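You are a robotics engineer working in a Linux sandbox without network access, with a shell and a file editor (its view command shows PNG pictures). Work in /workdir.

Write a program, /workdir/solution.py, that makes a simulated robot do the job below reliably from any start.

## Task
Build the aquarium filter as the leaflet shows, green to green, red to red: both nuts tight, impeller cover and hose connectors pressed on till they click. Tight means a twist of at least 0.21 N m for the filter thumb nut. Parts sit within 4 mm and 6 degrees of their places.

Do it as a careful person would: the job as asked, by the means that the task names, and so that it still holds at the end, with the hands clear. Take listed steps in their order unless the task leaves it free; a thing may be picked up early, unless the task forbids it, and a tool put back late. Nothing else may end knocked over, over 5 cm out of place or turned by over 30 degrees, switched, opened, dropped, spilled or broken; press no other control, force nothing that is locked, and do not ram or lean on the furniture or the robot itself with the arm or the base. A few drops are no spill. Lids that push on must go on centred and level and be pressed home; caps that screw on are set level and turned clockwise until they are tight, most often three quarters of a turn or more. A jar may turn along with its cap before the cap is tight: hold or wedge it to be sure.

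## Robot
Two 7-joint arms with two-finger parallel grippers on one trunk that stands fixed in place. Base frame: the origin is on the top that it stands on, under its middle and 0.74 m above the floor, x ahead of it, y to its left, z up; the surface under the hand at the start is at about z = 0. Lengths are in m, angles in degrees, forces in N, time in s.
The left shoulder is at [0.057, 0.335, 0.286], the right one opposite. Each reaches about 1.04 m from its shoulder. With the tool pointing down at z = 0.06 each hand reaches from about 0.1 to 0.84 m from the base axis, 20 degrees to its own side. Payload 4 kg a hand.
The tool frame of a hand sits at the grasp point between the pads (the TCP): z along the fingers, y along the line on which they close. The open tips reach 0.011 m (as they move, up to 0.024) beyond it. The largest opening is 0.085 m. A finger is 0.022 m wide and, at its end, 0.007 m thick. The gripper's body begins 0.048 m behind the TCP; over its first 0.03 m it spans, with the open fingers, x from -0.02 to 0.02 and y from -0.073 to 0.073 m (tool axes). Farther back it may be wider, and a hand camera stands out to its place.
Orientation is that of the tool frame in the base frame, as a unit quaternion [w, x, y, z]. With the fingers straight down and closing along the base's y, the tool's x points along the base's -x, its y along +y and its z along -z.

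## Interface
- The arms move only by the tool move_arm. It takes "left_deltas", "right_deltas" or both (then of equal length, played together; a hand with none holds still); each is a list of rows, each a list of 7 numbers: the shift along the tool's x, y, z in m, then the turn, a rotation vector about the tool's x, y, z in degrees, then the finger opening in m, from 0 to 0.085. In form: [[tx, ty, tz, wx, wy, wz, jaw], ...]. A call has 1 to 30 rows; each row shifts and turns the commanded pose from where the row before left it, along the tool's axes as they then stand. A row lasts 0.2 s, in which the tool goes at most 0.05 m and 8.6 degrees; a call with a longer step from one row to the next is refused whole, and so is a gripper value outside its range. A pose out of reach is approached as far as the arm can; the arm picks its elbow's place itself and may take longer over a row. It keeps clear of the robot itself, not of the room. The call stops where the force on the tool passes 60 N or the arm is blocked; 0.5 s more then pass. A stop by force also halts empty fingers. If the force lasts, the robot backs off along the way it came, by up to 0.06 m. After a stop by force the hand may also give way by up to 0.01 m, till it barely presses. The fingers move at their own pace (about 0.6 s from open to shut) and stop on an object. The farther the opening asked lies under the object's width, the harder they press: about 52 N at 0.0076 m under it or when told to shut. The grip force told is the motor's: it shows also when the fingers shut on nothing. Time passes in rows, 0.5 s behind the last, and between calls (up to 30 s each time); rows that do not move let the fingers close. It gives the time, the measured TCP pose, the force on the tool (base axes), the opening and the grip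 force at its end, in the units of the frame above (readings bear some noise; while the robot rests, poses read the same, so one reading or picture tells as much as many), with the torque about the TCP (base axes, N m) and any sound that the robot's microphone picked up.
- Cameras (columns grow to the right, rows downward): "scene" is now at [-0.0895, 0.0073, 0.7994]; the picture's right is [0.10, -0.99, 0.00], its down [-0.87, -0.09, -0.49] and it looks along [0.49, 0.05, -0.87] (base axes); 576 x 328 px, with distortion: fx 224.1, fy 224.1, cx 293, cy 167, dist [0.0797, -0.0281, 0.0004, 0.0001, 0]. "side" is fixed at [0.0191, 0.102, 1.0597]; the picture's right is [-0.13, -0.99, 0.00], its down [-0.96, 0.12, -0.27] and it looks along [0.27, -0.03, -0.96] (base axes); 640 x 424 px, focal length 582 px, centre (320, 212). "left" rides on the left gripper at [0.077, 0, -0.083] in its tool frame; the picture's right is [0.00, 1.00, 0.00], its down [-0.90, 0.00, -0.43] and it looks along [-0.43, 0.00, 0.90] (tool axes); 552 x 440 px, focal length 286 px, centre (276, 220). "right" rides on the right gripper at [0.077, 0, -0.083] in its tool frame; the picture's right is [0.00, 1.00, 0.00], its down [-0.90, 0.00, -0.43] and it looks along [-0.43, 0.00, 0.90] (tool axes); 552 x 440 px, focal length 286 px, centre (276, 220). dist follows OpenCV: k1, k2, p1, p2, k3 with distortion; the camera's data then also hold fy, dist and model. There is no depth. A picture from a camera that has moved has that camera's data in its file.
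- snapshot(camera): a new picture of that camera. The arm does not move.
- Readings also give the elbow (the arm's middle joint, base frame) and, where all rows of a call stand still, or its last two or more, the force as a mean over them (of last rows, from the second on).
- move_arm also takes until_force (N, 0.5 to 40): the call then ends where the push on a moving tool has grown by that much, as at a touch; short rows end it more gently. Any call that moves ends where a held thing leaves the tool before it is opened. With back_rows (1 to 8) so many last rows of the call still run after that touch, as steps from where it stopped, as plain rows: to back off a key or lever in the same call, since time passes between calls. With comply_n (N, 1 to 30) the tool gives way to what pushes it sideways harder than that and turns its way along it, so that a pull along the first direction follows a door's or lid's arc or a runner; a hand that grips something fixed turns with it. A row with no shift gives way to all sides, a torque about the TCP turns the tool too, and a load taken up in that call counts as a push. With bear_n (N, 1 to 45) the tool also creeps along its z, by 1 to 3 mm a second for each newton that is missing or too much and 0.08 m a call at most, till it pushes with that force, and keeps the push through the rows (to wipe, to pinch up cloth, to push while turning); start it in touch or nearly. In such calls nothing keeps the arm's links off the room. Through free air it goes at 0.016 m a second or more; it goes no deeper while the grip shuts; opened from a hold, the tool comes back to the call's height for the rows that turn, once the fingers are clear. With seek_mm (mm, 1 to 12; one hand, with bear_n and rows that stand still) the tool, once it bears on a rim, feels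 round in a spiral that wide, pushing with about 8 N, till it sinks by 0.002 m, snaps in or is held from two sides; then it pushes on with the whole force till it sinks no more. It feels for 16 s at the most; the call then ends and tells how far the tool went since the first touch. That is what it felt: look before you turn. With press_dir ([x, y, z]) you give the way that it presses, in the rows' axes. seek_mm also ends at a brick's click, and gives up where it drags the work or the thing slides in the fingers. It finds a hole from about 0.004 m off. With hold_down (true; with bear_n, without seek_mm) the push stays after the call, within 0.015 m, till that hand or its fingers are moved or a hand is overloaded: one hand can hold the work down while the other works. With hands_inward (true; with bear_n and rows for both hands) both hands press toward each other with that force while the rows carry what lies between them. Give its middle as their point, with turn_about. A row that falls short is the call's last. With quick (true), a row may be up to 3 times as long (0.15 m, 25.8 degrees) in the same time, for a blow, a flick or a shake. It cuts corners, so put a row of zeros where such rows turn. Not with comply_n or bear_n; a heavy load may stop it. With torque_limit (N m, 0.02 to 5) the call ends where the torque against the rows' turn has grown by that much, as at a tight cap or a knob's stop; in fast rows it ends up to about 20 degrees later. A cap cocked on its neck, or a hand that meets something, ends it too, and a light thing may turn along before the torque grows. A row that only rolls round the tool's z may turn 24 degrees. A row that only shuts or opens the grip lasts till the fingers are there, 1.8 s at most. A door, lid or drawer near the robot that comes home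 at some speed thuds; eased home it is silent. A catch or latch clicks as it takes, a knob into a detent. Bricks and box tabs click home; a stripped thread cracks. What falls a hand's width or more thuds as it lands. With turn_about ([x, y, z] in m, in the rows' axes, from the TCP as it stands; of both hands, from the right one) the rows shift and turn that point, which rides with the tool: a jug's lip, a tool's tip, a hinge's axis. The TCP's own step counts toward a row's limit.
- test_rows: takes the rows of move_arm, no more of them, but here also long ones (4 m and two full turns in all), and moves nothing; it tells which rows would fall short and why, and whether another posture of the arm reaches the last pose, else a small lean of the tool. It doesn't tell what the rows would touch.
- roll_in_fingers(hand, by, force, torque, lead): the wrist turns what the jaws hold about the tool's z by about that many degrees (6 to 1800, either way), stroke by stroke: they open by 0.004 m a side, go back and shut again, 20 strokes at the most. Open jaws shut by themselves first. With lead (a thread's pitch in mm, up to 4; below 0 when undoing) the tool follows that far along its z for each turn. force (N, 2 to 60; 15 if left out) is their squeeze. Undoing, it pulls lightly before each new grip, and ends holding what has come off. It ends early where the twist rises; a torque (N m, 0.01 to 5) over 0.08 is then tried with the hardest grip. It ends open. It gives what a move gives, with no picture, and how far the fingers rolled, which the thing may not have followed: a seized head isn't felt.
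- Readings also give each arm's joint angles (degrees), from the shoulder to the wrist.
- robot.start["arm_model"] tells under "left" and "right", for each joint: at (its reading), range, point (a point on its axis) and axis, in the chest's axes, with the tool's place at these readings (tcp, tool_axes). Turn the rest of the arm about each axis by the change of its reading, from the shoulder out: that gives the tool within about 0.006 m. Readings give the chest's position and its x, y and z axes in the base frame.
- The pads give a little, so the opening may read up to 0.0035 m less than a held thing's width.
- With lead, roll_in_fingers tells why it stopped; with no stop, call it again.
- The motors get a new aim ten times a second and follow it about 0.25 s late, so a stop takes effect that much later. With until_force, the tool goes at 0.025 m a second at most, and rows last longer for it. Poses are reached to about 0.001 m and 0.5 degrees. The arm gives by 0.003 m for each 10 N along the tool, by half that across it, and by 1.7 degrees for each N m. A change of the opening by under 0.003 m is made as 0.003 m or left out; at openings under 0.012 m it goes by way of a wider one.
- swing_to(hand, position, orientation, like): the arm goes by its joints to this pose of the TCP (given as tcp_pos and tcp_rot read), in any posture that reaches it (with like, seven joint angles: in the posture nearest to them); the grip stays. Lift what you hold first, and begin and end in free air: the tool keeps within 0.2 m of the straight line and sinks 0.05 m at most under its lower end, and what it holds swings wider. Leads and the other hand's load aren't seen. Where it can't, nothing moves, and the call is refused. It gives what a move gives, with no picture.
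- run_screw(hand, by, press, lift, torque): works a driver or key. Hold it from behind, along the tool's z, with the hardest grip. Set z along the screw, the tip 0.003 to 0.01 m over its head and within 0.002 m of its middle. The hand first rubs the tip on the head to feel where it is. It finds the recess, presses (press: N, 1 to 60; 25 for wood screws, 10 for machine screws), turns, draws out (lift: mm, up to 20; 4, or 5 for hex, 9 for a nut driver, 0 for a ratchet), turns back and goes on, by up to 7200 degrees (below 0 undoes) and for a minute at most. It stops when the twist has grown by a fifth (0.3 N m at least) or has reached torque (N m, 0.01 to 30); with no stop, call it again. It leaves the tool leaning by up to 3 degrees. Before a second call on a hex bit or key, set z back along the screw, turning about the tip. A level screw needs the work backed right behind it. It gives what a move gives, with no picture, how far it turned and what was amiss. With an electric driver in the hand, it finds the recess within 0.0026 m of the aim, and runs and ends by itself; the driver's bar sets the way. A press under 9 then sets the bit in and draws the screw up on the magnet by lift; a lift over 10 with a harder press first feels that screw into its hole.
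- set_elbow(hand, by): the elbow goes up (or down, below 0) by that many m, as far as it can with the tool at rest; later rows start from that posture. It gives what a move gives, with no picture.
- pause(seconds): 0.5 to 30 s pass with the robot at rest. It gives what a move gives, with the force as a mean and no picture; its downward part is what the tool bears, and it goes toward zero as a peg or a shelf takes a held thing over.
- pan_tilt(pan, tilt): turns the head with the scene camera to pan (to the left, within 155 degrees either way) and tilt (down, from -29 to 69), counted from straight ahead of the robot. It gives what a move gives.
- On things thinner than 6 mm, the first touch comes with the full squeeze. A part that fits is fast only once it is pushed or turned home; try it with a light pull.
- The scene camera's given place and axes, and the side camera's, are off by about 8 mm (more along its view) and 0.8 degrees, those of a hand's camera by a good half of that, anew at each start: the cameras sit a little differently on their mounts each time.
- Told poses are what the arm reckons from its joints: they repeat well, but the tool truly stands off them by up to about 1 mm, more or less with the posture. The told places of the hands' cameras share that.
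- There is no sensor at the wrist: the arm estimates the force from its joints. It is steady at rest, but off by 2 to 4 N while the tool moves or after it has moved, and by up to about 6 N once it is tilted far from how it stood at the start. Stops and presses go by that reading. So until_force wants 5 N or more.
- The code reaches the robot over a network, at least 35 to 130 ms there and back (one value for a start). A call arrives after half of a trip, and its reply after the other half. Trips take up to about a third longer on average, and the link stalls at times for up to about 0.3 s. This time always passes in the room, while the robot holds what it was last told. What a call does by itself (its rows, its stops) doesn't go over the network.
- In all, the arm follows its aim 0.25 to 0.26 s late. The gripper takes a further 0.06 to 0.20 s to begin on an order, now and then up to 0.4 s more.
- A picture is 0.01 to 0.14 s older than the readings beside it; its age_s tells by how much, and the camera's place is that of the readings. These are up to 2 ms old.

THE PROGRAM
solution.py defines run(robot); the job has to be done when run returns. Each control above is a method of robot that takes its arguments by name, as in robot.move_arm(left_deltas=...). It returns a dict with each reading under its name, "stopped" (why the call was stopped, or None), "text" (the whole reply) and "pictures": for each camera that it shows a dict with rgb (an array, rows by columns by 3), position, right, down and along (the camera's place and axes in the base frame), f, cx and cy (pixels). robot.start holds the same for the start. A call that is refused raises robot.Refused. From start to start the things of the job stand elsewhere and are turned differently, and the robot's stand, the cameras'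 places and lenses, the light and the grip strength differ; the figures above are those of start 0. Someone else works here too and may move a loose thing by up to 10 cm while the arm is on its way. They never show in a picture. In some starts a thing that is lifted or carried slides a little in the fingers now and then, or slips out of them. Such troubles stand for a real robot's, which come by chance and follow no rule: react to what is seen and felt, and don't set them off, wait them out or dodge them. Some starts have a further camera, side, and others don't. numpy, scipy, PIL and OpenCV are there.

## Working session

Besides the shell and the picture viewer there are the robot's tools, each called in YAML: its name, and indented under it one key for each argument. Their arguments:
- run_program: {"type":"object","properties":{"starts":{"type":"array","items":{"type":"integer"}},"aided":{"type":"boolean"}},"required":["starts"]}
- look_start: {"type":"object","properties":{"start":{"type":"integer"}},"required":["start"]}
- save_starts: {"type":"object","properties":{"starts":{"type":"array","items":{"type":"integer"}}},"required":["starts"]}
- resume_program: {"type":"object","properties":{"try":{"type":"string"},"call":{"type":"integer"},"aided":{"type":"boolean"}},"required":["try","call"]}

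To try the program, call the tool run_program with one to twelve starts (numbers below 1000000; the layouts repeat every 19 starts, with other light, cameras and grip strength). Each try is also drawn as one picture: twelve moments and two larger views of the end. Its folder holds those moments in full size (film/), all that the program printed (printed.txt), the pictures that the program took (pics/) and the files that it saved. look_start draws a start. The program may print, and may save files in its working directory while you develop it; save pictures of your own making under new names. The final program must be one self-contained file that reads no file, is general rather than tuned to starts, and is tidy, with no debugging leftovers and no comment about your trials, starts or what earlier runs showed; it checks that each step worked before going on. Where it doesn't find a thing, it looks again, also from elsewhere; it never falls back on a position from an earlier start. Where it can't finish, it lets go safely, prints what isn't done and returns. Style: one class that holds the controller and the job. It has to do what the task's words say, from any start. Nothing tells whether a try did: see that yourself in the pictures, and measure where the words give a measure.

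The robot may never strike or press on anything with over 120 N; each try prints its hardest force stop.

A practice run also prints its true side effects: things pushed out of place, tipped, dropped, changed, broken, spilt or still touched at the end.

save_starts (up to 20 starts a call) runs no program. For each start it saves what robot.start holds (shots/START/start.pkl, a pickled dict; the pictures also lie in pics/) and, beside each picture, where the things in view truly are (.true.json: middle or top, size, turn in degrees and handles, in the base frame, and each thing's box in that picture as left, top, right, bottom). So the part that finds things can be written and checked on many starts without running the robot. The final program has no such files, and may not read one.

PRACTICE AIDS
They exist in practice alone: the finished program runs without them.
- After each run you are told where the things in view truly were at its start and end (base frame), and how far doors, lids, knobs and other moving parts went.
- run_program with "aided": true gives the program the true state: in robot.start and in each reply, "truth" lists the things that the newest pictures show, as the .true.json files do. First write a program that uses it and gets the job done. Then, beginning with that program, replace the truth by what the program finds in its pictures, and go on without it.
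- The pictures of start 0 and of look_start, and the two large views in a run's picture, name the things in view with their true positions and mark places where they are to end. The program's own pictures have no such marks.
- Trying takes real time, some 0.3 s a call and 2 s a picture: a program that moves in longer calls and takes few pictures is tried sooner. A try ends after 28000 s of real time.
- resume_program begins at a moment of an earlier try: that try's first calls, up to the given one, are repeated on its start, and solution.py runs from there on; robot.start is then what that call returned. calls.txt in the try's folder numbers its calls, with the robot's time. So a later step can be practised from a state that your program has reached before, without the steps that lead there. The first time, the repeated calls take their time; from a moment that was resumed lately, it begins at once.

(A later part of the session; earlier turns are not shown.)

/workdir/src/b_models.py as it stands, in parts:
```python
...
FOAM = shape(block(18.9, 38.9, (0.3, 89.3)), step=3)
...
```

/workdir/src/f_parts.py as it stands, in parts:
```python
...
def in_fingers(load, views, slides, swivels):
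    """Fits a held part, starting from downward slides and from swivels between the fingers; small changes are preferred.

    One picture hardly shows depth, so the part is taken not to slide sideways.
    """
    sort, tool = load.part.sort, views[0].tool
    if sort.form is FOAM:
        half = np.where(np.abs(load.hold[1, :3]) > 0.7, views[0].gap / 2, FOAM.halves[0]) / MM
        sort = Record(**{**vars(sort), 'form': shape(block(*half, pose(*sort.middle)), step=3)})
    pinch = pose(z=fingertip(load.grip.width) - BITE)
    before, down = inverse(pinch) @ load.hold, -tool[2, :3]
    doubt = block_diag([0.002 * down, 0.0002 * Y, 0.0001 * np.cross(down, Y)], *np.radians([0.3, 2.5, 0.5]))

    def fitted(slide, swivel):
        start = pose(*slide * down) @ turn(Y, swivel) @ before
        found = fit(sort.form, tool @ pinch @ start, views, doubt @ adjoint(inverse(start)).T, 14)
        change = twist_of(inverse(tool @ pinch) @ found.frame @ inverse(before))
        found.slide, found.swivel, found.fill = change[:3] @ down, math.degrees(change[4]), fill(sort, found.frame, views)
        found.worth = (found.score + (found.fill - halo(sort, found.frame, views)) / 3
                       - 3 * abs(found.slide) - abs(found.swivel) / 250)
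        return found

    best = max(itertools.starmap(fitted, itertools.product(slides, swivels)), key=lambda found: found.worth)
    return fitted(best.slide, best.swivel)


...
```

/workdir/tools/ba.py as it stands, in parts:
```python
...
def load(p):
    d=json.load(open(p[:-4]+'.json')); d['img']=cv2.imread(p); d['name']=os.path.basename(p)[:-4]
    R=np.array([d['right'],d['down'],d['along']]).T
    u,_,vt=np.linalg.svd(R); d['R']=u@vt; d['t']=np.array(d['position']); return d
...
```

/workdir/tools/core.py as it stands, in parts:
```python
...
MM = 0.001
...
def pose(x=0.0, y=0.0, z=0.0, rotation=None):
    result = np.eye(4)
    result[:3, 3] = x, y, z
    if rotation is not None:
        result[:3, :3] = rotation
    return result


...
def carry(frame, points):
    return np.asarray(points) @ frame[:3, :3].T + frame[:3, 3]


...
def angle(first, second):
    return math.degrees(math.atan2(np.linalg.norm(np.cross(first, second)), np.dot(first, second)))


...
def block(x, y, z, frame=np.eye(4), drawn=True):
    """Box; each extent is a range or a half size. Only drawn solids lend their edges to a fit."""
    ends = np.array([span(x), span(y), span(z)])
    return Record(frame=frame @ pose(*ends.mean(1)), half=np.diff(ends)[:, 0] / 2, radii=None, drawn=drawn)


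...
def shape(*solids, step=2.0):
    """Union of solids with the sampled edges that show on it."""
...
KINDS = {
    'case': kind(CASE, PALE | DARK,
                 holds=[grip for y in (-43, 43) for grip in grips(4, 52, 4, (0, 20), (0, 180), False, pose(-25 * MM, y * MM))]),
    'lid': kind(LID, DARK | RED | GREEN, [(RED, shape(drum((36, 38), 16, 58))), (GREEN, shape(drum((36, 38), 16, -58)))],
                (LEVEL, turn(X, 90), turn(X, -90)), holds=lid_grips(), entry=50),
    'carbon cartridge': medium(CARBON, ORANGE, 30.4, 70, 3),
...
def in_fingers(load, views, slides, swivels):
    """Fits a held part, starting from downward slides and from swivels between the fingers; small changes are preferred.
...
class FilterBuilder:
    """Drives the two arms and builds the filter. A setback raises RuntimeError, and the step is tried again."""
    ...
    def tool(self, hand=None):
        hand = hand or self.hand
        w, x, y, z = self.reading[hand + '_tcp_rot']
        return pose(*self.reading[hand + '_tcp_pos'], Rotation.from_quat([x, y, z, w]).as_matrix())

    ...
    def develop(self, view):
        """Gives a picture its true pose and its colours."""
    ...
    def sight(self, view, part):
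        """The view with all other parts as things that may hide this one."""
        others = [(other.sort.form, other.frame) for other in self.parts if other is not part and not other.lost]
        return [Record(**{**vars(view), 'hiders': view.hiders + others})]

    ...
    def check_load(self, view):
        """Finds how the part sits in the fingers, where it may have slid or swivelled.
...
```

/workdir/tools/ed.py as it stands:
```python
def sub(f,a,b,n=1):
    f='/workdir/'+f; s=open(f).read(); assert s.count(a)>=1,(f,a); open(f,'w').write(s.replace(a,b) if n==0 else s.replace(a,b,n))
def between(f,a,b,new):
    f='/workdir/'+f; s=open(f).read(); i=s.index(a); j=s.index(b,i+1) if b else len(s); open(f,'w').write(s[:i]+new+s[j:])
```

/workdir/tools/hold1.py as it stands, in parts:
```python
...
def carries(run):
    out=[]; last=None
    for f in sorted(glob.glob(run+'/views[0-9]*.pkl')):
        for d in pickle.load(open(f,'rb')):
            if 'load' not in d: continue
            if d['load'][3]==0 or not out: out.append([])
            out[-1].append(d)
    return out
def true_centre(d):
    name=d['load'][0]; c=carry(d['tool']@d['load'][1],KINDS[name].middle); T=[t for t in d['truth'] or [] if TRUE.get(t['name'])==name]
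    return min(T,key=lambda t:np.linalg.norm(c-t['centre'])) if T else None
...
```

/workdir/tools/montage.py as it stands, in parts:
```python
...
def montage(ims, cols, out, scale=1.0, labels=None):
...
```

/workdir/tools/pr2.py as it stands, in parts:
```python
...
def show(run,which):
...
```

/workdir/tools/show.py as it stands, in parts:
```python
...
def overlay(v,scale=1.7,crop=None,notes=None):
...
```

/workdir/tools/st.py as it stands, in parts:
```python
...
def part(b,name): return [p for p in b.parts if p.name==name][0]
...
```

```bash
cd /workdir/tools; cat > e.py <<'E'
from ed import *
sub('src/f_parts.py','views[0].gap / 2, FOAM.halves[0]) / MM','views[0].gap / 2 - 0.0003, FOAM.halves[0]) / MM - 0.3')
E
python3 e.py; export OMP_NUM_THREADS=1; python3 hold4.py 030_start15 027 > /tmp/a.txt & sleep 2; python3 hold4.py 030_start16; wait; cat /tmp/a.txt; cat odd.py; python3 odd0.py 029; ls ../data/odd | grep 029
```

```text
160 blac #357 -4>(-0.4 -2)s0.58 #362 5>(-0.5 0)s0.59
163 blue #364 -22>(2.5 -1)s0.55 #369 -8>(1.5 -1)s0.61 #372 1>(0.9 -2)s0.63 #375 1>(1.5 -2)s0.63
164 blac #271 -25>(-1.4 1)s0.69 #276 -15>(-0.3 0)s0.71 #279 -9>(0.0 1)s0.64 #282 2>(0.1 0)s0.70 #285 3>(0.1 1)s0.68
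165 blue #377 2>(0.3 1)s0.62 #382 4>(-0.1 0)s0.66 #385 -1>(0.5 0)s0.66
165 blac #408 2>(0.3 0)s0.69 #413 -1>(-0.2 1)s0.62 #416 -13>(0.1 -0)s0.58
168 blue #239 4>(-0.2 -1)s0.64 #244 5>(-0.3 -0)s0.68 #247 5>(-0.4 -0)s0.68
168 blac #271 4>(-1.4 -0)s0.63 #276 1>(-0.5 -1)s0.48 #279 2>(-0.6 -0)s0.53
169 blac #268 3>(-1.1 -1)s0.69 #273 5>(-0.9 -1)s0.63 #276 7>(-0.4 -1)s0.64
154 blac #312 -17>(-1.3 1)s0.73 #320 -9>(0.9 -1)s0.42 #323 10>(27.6 17)s0.49 #416 4>(35.2 17)s0.39
155 blac #265 1>(-1.2 0)s0.62 #270 1>(3.7 0)s0.56 #273 1>(3.7 -0)s0.54
156 blac #349 2>(-0.9 1)s0.00! #352 2>(-1.9 1)s0.00!
from lib import *
import time
_src=open('/workdir/dev/base.py').read(); exec(_src[_src.index('def fmt('):_src.index('class Spy')])
def case(f):
    d=pickle.load(open(f,'rb')); b=FilterBuilder(Record(start=d['start'])); b.clutter,b.spots,b.cameras=d['clutter'],d['spots'],d['cameras']; b.clutter=b.clutter[b.clutter[:,3]<0.01]
    if '028_' in f and d['truth']: b.clutter=b.clutter[np.linalg.norm(b.clutter[:,:2]-d['truth']['centre'][:2],axis=1)>0.09]
    mk=lambda n,s,f,l:Record(name=n,sort=s,frame=f,lost=l,vague=False,seat=None,fast=False,rolled=0)
    col=functools.reduce(lambda a,k:a|KINDS[k].colours,d['seated'],PALE|DARK)
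    b.parts=[mk(n,KINDS[n] if n!='case' or len(form.solids)==len(CASE.solids) else kind(form,col),fr,False) for n,form,fr in d['known']]; b.filter=b.parts[0]
    V=[Record(**v) for v in d['views']]
    for v in V: v.image=cv2.imdecode(v.image,1).astype(np.float32); b.overview(b.develop(v))
    for p in b.parts: wipe(V,p.sort,p.frame)
    p=mk(d['name'],KINDS[d['name']],V[0].tool,True); b.parts.append(p); p.seat=d.get('seat')
    if p.seat is None: p.seat=[pose(x*MM,0,z*MM) for n,x,z in LEAFLET if n==p.name][-1]
    return b,p,V,d['truth']
def files(args): return sorted(sum([glob.glob('/workdir/data/odd/%s*'%a) for a in args or ['']],[]))
def err(p,frame,t):
    if not t: return 999,'no truth'
    e=np.linalg.norm(carry(frame,p.sort.middle)-t['centre'])/MM; a=angle(frame[:3,2],Z); da=min(abs(a-t['tilt']),abs(180-a-t['tilt']) if len(p.sort.form.solids)==1 else 999)
    return e+da/2,'err %.1f tilt %.0f/%d'%(e,a,t['tilt'])
029_140_0077.pkl
029_140_0143.pkl
029_142_0075.pkl
029_142_0251.pkl
029_142_0450.pkl
029_143_0075.pkl
029_143_0221.pkl
029_143_0417.pkl
029_145_0627.pkl
029_145_0712.pkl
```

```bash
cd /workdir/tools; cat > t.py <<'E'
from hold1 import *
run=glob.glob('/workdir/runs/030_start155')[0]
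st=pickle.load(open(run+'/state.pkl','rb')); b=FilterBuilder(Record(start=st['start'])); b.cameras=st['cameras']; b.grasps=lambda:True
ims=[]
for C in carries(run):
    name,hold,grip,_=C[0]['load']; part=Record(name=name,sort=KINDS[name],frame=None,lost=False); L=b.load=Record(part=part,hold=hold,grip=grip,score=0,slid=0,hand=C[0]['hand'])
    if 'black' not in name: continue
    for d in C[:2]:
        t=true_centre(d); v=Record(**d); v.image=cv2.imdecode(v.image,1).astype(np.float32); b.parts=[part]+[Record(name=n,sort=KINDS[n],frame=f,lost=False) for n,f in v.others]; b.develop(v)
        s=b.sight(v,part); a=in_fingers(L,s,[0],[0]); w=in_fingers(L,s,np.arange(-.006,.025,.006),range(-32,33,8))
        for f in (a,w):
            print(v.n,'s%.2f w%.2f sl %.1f sw %.1f'%(f.score,f.worth,f.slide/MM,f.swivel),((carry(f.frame,part.sort.middle)-t['centre'])@v.tool[:3,:3]/MM).round(1),t['tilt'],round(angle(f.frame[:3,2],Z),1))
        b.check_load(v); ims.append(show.overlay(v,2,(150,110,400,340),[(shape(block(18.6,v.gap/2/MM-.6,44.2,pose(*part.sort.middle)),step=3),part.frame)]))
montage(ims,2,'/workdir/view/a.png',1,['',''])
E
OMP_NUM_THREADS=1 python3 t.py
```

```text
265 s0.62 w0.85 sl 4.3 sw 1.7 [-1.2  0.3  0.4] 0 1.8
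265 s0.60 w0.83 sl 4.2 sw 1.8 [-1.   0.2  0.4] 0 1.9
270 s0.50 w0.69 sl -0.0 sw -0.1 [-1.2  0.1  0.5] 1 0.8
270 s0.56 w0.75 sl -1.3 sw 7.2 [ 3.7 -0.1  0.1] 1 8.1
```

View /workdir/view/a.png

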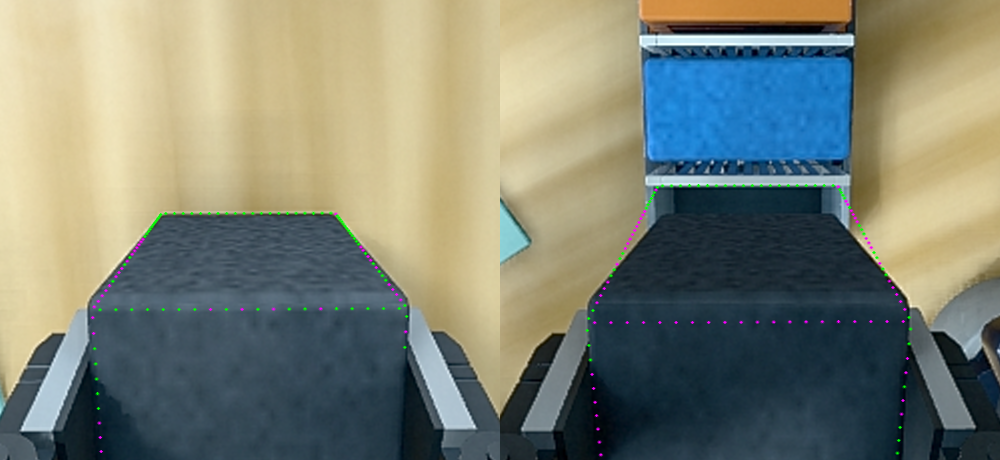

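```bash
cd /workdir && wc -l src/*
```

```text
Run 021 (aided 103,106,108,99,95,97): 5/6 finished; 106 (layout 11, impeller by mast) fingers missed 9x. tools/ov.sh 021 = overview.
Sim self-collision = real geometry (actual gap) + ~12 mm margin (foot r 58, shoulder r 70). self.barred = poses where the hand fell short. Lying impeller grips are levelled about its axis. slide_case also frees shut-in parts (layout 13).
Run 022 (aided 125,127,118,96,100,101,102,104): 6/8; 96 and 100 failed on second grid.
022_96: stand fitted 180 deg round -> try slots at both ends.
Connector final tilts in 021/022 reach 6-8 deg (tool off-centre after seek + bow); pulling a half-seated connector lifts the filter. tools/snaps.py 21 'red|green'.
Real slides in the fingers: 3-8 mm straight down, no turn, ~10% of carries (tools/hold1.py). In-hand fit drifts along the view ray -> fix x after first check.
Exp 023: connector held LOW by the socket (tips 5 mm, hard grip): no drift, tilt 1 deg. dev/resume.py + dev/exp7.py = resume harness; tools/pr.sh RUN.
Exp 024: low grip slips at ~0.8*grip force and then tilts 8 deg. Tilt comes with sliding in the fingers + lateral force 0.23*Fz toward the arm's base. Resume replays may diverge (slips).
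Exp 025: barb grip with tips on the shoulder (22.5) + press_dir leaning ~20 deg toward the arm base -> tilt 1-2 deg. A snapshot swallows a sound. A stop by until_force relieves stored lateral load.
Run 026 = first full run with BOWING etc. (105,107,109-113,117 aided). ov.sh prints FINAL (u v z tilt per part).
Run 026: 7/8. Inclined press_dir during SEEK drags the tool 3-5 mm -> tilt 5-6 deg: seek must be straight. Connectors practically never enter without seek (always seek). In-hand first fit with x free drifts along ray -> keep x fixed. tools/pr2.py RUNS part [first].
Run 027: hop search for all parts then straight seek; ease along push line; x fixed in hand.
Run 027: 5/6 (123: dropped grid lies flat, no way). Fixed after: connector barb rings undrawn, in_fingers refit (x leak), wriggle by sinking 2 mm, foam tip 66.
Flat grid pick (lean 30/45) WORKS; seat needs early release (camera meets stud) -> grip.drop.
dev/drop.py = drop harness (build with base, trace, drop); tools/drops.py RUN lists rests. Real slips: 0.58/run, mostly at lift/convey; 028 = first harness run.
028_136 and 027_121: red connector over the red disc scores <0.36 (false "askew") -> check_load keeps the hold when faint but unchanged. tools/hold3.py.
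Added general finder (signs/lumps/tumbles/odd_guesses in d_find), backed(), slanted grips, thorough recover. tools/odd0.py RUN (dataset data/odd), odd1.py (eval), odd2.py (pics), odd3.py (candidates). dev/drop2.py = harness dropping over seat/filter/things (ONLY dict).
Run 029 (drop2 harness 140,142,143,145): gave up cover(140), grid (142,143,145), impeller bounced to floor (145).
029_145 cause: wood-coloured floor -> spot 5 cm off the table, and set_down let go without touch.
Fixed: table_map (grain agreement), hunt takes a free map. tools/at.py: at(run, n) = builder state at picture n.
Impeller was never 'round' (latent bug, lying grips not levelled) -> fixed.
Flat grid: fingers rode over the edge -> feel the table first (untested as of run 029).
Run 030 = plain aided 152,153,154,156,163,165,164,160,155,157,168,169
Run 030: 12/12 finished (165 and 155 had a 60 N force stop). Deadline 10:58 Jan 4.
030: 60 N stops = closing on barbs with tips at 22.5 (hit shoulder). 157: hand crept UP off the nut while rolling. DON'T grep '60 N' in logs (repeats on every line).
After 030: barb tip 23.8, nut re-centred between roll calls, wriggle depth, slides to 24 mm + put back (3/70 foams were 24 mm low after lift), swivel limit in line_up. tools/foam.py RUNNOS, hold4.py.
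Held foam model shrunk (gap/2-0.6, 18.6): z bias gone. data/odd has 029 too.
   221 src/a_geometry.py
    77 src/b_models.py
   136 src/c_fit.py
   324 src/d_find.py
    67 src/e_arm.py
   244 src/f_parts.py
   289 src/g_builder.py
   173 src/h_seeing.py
   519 src/i_job.py
     4 src/z_run.py
  2054 total
```

```bash
cd /workdir && cat src/h_seeing.py
```

```text
    # ------------------------------------------------------------ seeing

    def snap(self):
        """A picture from the working hand's camera at rest."""
        self.call('pause', seconds=0.5)
        picture = self.robot.snapshot(camera=self.hand)['pictures'][self.hand]
        axes = Rotation.from_matrix(np.transpose([picture['right'], picture['down'], picture['along']])).as_matrix()
        arms = [beads(forward(self.chains[hand], self.joints(hand))[1][1:6], 0.05) for hand in HANDS]
        return Record(hand=self.hand, image=picture['rgb'].astype(np.float32), told=pose(*picture['position'], axes),
                      focal=picture['f'], centre=np.array([picture['cx'], picture['cy']]) - 0.5, tool=self.tool(),
                      gap=self.felt('finger_gap'), body=np.concatenate([self.mast(), self.pedestals(), *arms]))

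    def calibrate(self, views):
        """Finds how a camera sits on its hand from the open fingers, which stand still in all its pictures."""
        told = np.mean([(inverse(view.tool) @ view.told)[:3, 3] for view in views], 0)
        blend = Record(image=np.mean([view.image for view in views], 0), frame=MOUNT, focal=views[0].focal,
                       centre=views[0].centre, hiders=[])
        freedom = MOUNT_DOUBT @ adjoint(MOUNT).T
        rough = [fit(PADS, pose(*MOUNT[:3, 2] * along), [blend], freedom, 40) for along in np.arange(-0.021, 0.022, 0.007)]
        pads = max((fit(PADS, found.frame, [blend], 0.4 * freedom, 8) for found in rough), key=lambda found: found.score)
        return Record(told=pose(*told, MOUNT[:3, :3]), true=inverse(pads.frame) @ MOUNT, score=pads.score,
                      balance=table_balance([view.image for view in views]))

    def develop(self, view):
        """Gives a picture its true pose and its colours."""
        camera = self.cameras[view.hand]
        view.tool = view.told @ inverse(camera.told)
        view.frame = view.tool @ camera.true
        view.colours = view.wiped = colours_in(view.image * camera.balance)
        view.hiders = [(gripper(view.gap), view.tool)]
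        if self.load and self.load.hand == view.hand:
            self.load.part.frame = view.tool @ self.load.hold
        return view

    def look(self):
        return self.develop(self.snap())

    def sight(self, view, part):
        """The view with all other parts as things that may hide this one."""
        others = [(other.sort.form, other.frame) for other in self.parts if other is not part and not other.lost]
        return [Record(**{**vars(view), 'hiders': view.hiders + others})]

    def overview(self, view):
        """Prepares a view for a search by taking the robot and its load out of it."""
        if self.load and self.load.hand == view.hand:
            view.hiders.append((self.load.part.sort.form, view.tool @ self.load.hold))
        for form, frame in view.hiders:
            view.colours[grown(silhouette(view, form, frame), 3)] = 0
        blank_out(view, view.body)
        view.wiped, view.usual = view.colours.copy(), np.zeros_like(view.colours)
        return view

    def tour(self, hand, goals, enough=None):
        """Pictures from those of the tool poses that the hand can get to."""
        views = []
        for goal in goals:
            if len(views) != enough and self.easiest(hand, [goal], OPEN, rise=max(0, TRAVEL_HEIGHT - goal[2, 3]))[0] < 10:
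                try:
                    self.travel(hand, goal)
                    if goal[2, 3] < TRAVEL_HEIGHT and not self.held:
                        self.move(goal)
                except RuntimeError:
                    continue
                views.append(self.snap())
        return views

    def survey(self):
        """Looks over the whole table with both hands, from other places each time."""
        aside = turn(Z, 137 * self.searches)[:2, 0] * 0.06 * (self.searches > 0)
        views, self.searches = [], self.searches + 1
        for hand, side in (('right', -1), ('left', 1)):
            taken = self.tour(hand, [pose(*aside + (x, side * y), SURVEY_HEIGHT) @ turn(Z, side * yaw) @ DOWN for x, y, yaw in SURVEY])
            self.expect(len(taken) > 3, f'the {hand} hand cannot look round')
            if hand not in self.cameras:
                self.cameras[hand] = self.calibrate(taken)
            views += [self.overview(self.develop(view)) for view in taken]
        self.take_stock(views, self.clutter[:0])
        if not self.missing():
            self.clutter = leftovers(views)
        if not len(self.spots):
            feet = [chain.points[0] for chain in self.chains.values()] + [part.frame[:3, 3] for part in self.standing()]
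            self.table = table_map(views, feet)
            self.spots = table_spots(views, feet, self.table)

    def missing(self):
        """The parts of the filter that were seen and have gone from there."""
        return [part for part in self.parts if part.lost and part.frame is not None and part.sort.grips]

    def take_stock(self, views, clutter):
        """Checks the parts that the views show well, and hunts off the clutter for those that are missing."""
        for part in self.standing():
            if views_on(part.sort, part.frame, views)[1] > 0.8:
                sights = [self.sight(view, part)[0] for view in views]
                found = match(part.sort, part.frame, sights, play(part.sort, part.frame, 0.002, 0.001), 6)
                part.frame, part.lost = at_height(found.frame, part.frame[2, 3]), not found.there
        for part in self.standing():
            wipe(views, part.sort, part.frame)
        for part in self.parts:
            found = part.lost and self.search(part, views, clutter)
            if found:
                part.frame, part.lost, part.vague = found.frame, False, part.frame is not None
                wipe(views, part.sort, part.frame)

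    def search(self, part, views, clutter):
        """Hunts for a part. A loose one that has gone from where it was may have fallen anywhere."""
        places, free = [] if part.frame is None else [part.frame], grown(self.table, 5) & (relief(clutter, CELL) == 0)
        if part.name == 'grid':
            places += [other.frame @ slot for other in self.standing() if other.name == 'stand' for slot in STAND_SLOTS]
        if part.frame is None and part.seat is None or part.name in ('case', 'stand'):
            return hunt(part.sort, views, places, free)
        seat = None if part.seat is None or self.filter.lost else self.filter.frame @ part.seat
        return hunt(part.sort, views, places, free, np.r_[self.things(), self.mast(), self.pedestals()], seat)

    def look_round(self, place, level=0.0, heights=(0.32,)):
        """Takes stock from all sides of a place, from the lowest of the heights over its level that the hand can get to."""
        self.searches += 1
        goals = [pose(*place[:2], level + height) @ turn(Z, yaw + 30 * self.searches) @ pose(0.07 - 0.35 * height + aside) @ DOWN
                 for aside in (0, -0.1, 0.1) for height in heights for yaw in (0, 180, 90, 270)]
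        views = []
        for hand in (self.hand, OTHER[self.hand]):
            views += [self.overview(self.develop(view)) for view in self.tour(hand, goals, 4 - len(views))]
        if views:
            self.take_stock(views, self.clutter)

    def inspect(self, part):
        """Makes sure from close by how a part lies that has turned up again."""
        if part.vague and not part.lost and part is not self.filter:
            middle, part.lost = carry(part.frame, part.sort.middle), True
            self.look_round(middle, middle[2], (0.11, 0.2) if part.sort.round else (0.2, 0.3))
        part.vague = False

    def find(self, part):
        """Looks for a lost part where it last was, and then over the whole table."""
        self.inspect(part)
        if part.lost and part.frame is not None:
            self.look_round(part.frame[:3, 3])
            self.inspect(part)
        if part.lost:
            self.survey()
            self.inspect(part)
        self.expect(not part.lost, f'the {part.name} is not to be found')

    def track(self, part, view, shift):
        """Refines the pose of a part that should stand where it was last seen."""
        sights = self.sight(view, part)
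        found = near_by(part.sort, part.frame, sights, shift)
        part.lost = not found.there
        self.expect(found.there, f'the {part.name} is not where it was')
        part.frame = at_height(found.frame, part.frame[2, 3])
        if part.name in ('nut', 'cover'):
            other = near_by(part.sort, part.frame @ overturned(part.sort.middle), sights, shift)
            if other.worth > found.worth + 0.08:
                part.frame = other.frame
                raise RuntimeError(f'the {part.name} lies the other way round')

    def check_load(self, view):
        """Finds how the part sits in the fingers, where it may have slid or swivelled.

        Against a ground of its own colour it is faint; if it is then where it was, the hold stays as it is.
        """
        load, sights = self.load, self.sight(view, self.load.part)
        self.expect(self.grasps(), f'the {load.part.name} is out of the fingers')
        found = in_fingers(load, sights, [0], [0])
        if found.score < max(0.55, load.score - 0.08):
            slides = np.arange(-0.006, 0.013 if load.part.sort.round else 0.025, 0.006)
            other = in_fingers(load, sights, slides, range(-32, 33, 8))
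            found = other if other.worth > found.worth + 0.05 else found
        if found.score > min(0.45, load.score) or found.fill < 0.6 or abs(found.slide) > 0.002 or abs(found.swivel) > 4:
            load.sure = found.score > 0.36
            self.expect(load.sure, f'the {load.part.name} is askew in the fingers')
            load.part.frame, load.hold, load.score = found.frame, inverse(view.tool) @ found.frame, found.score
            load.slid += found.slide
```

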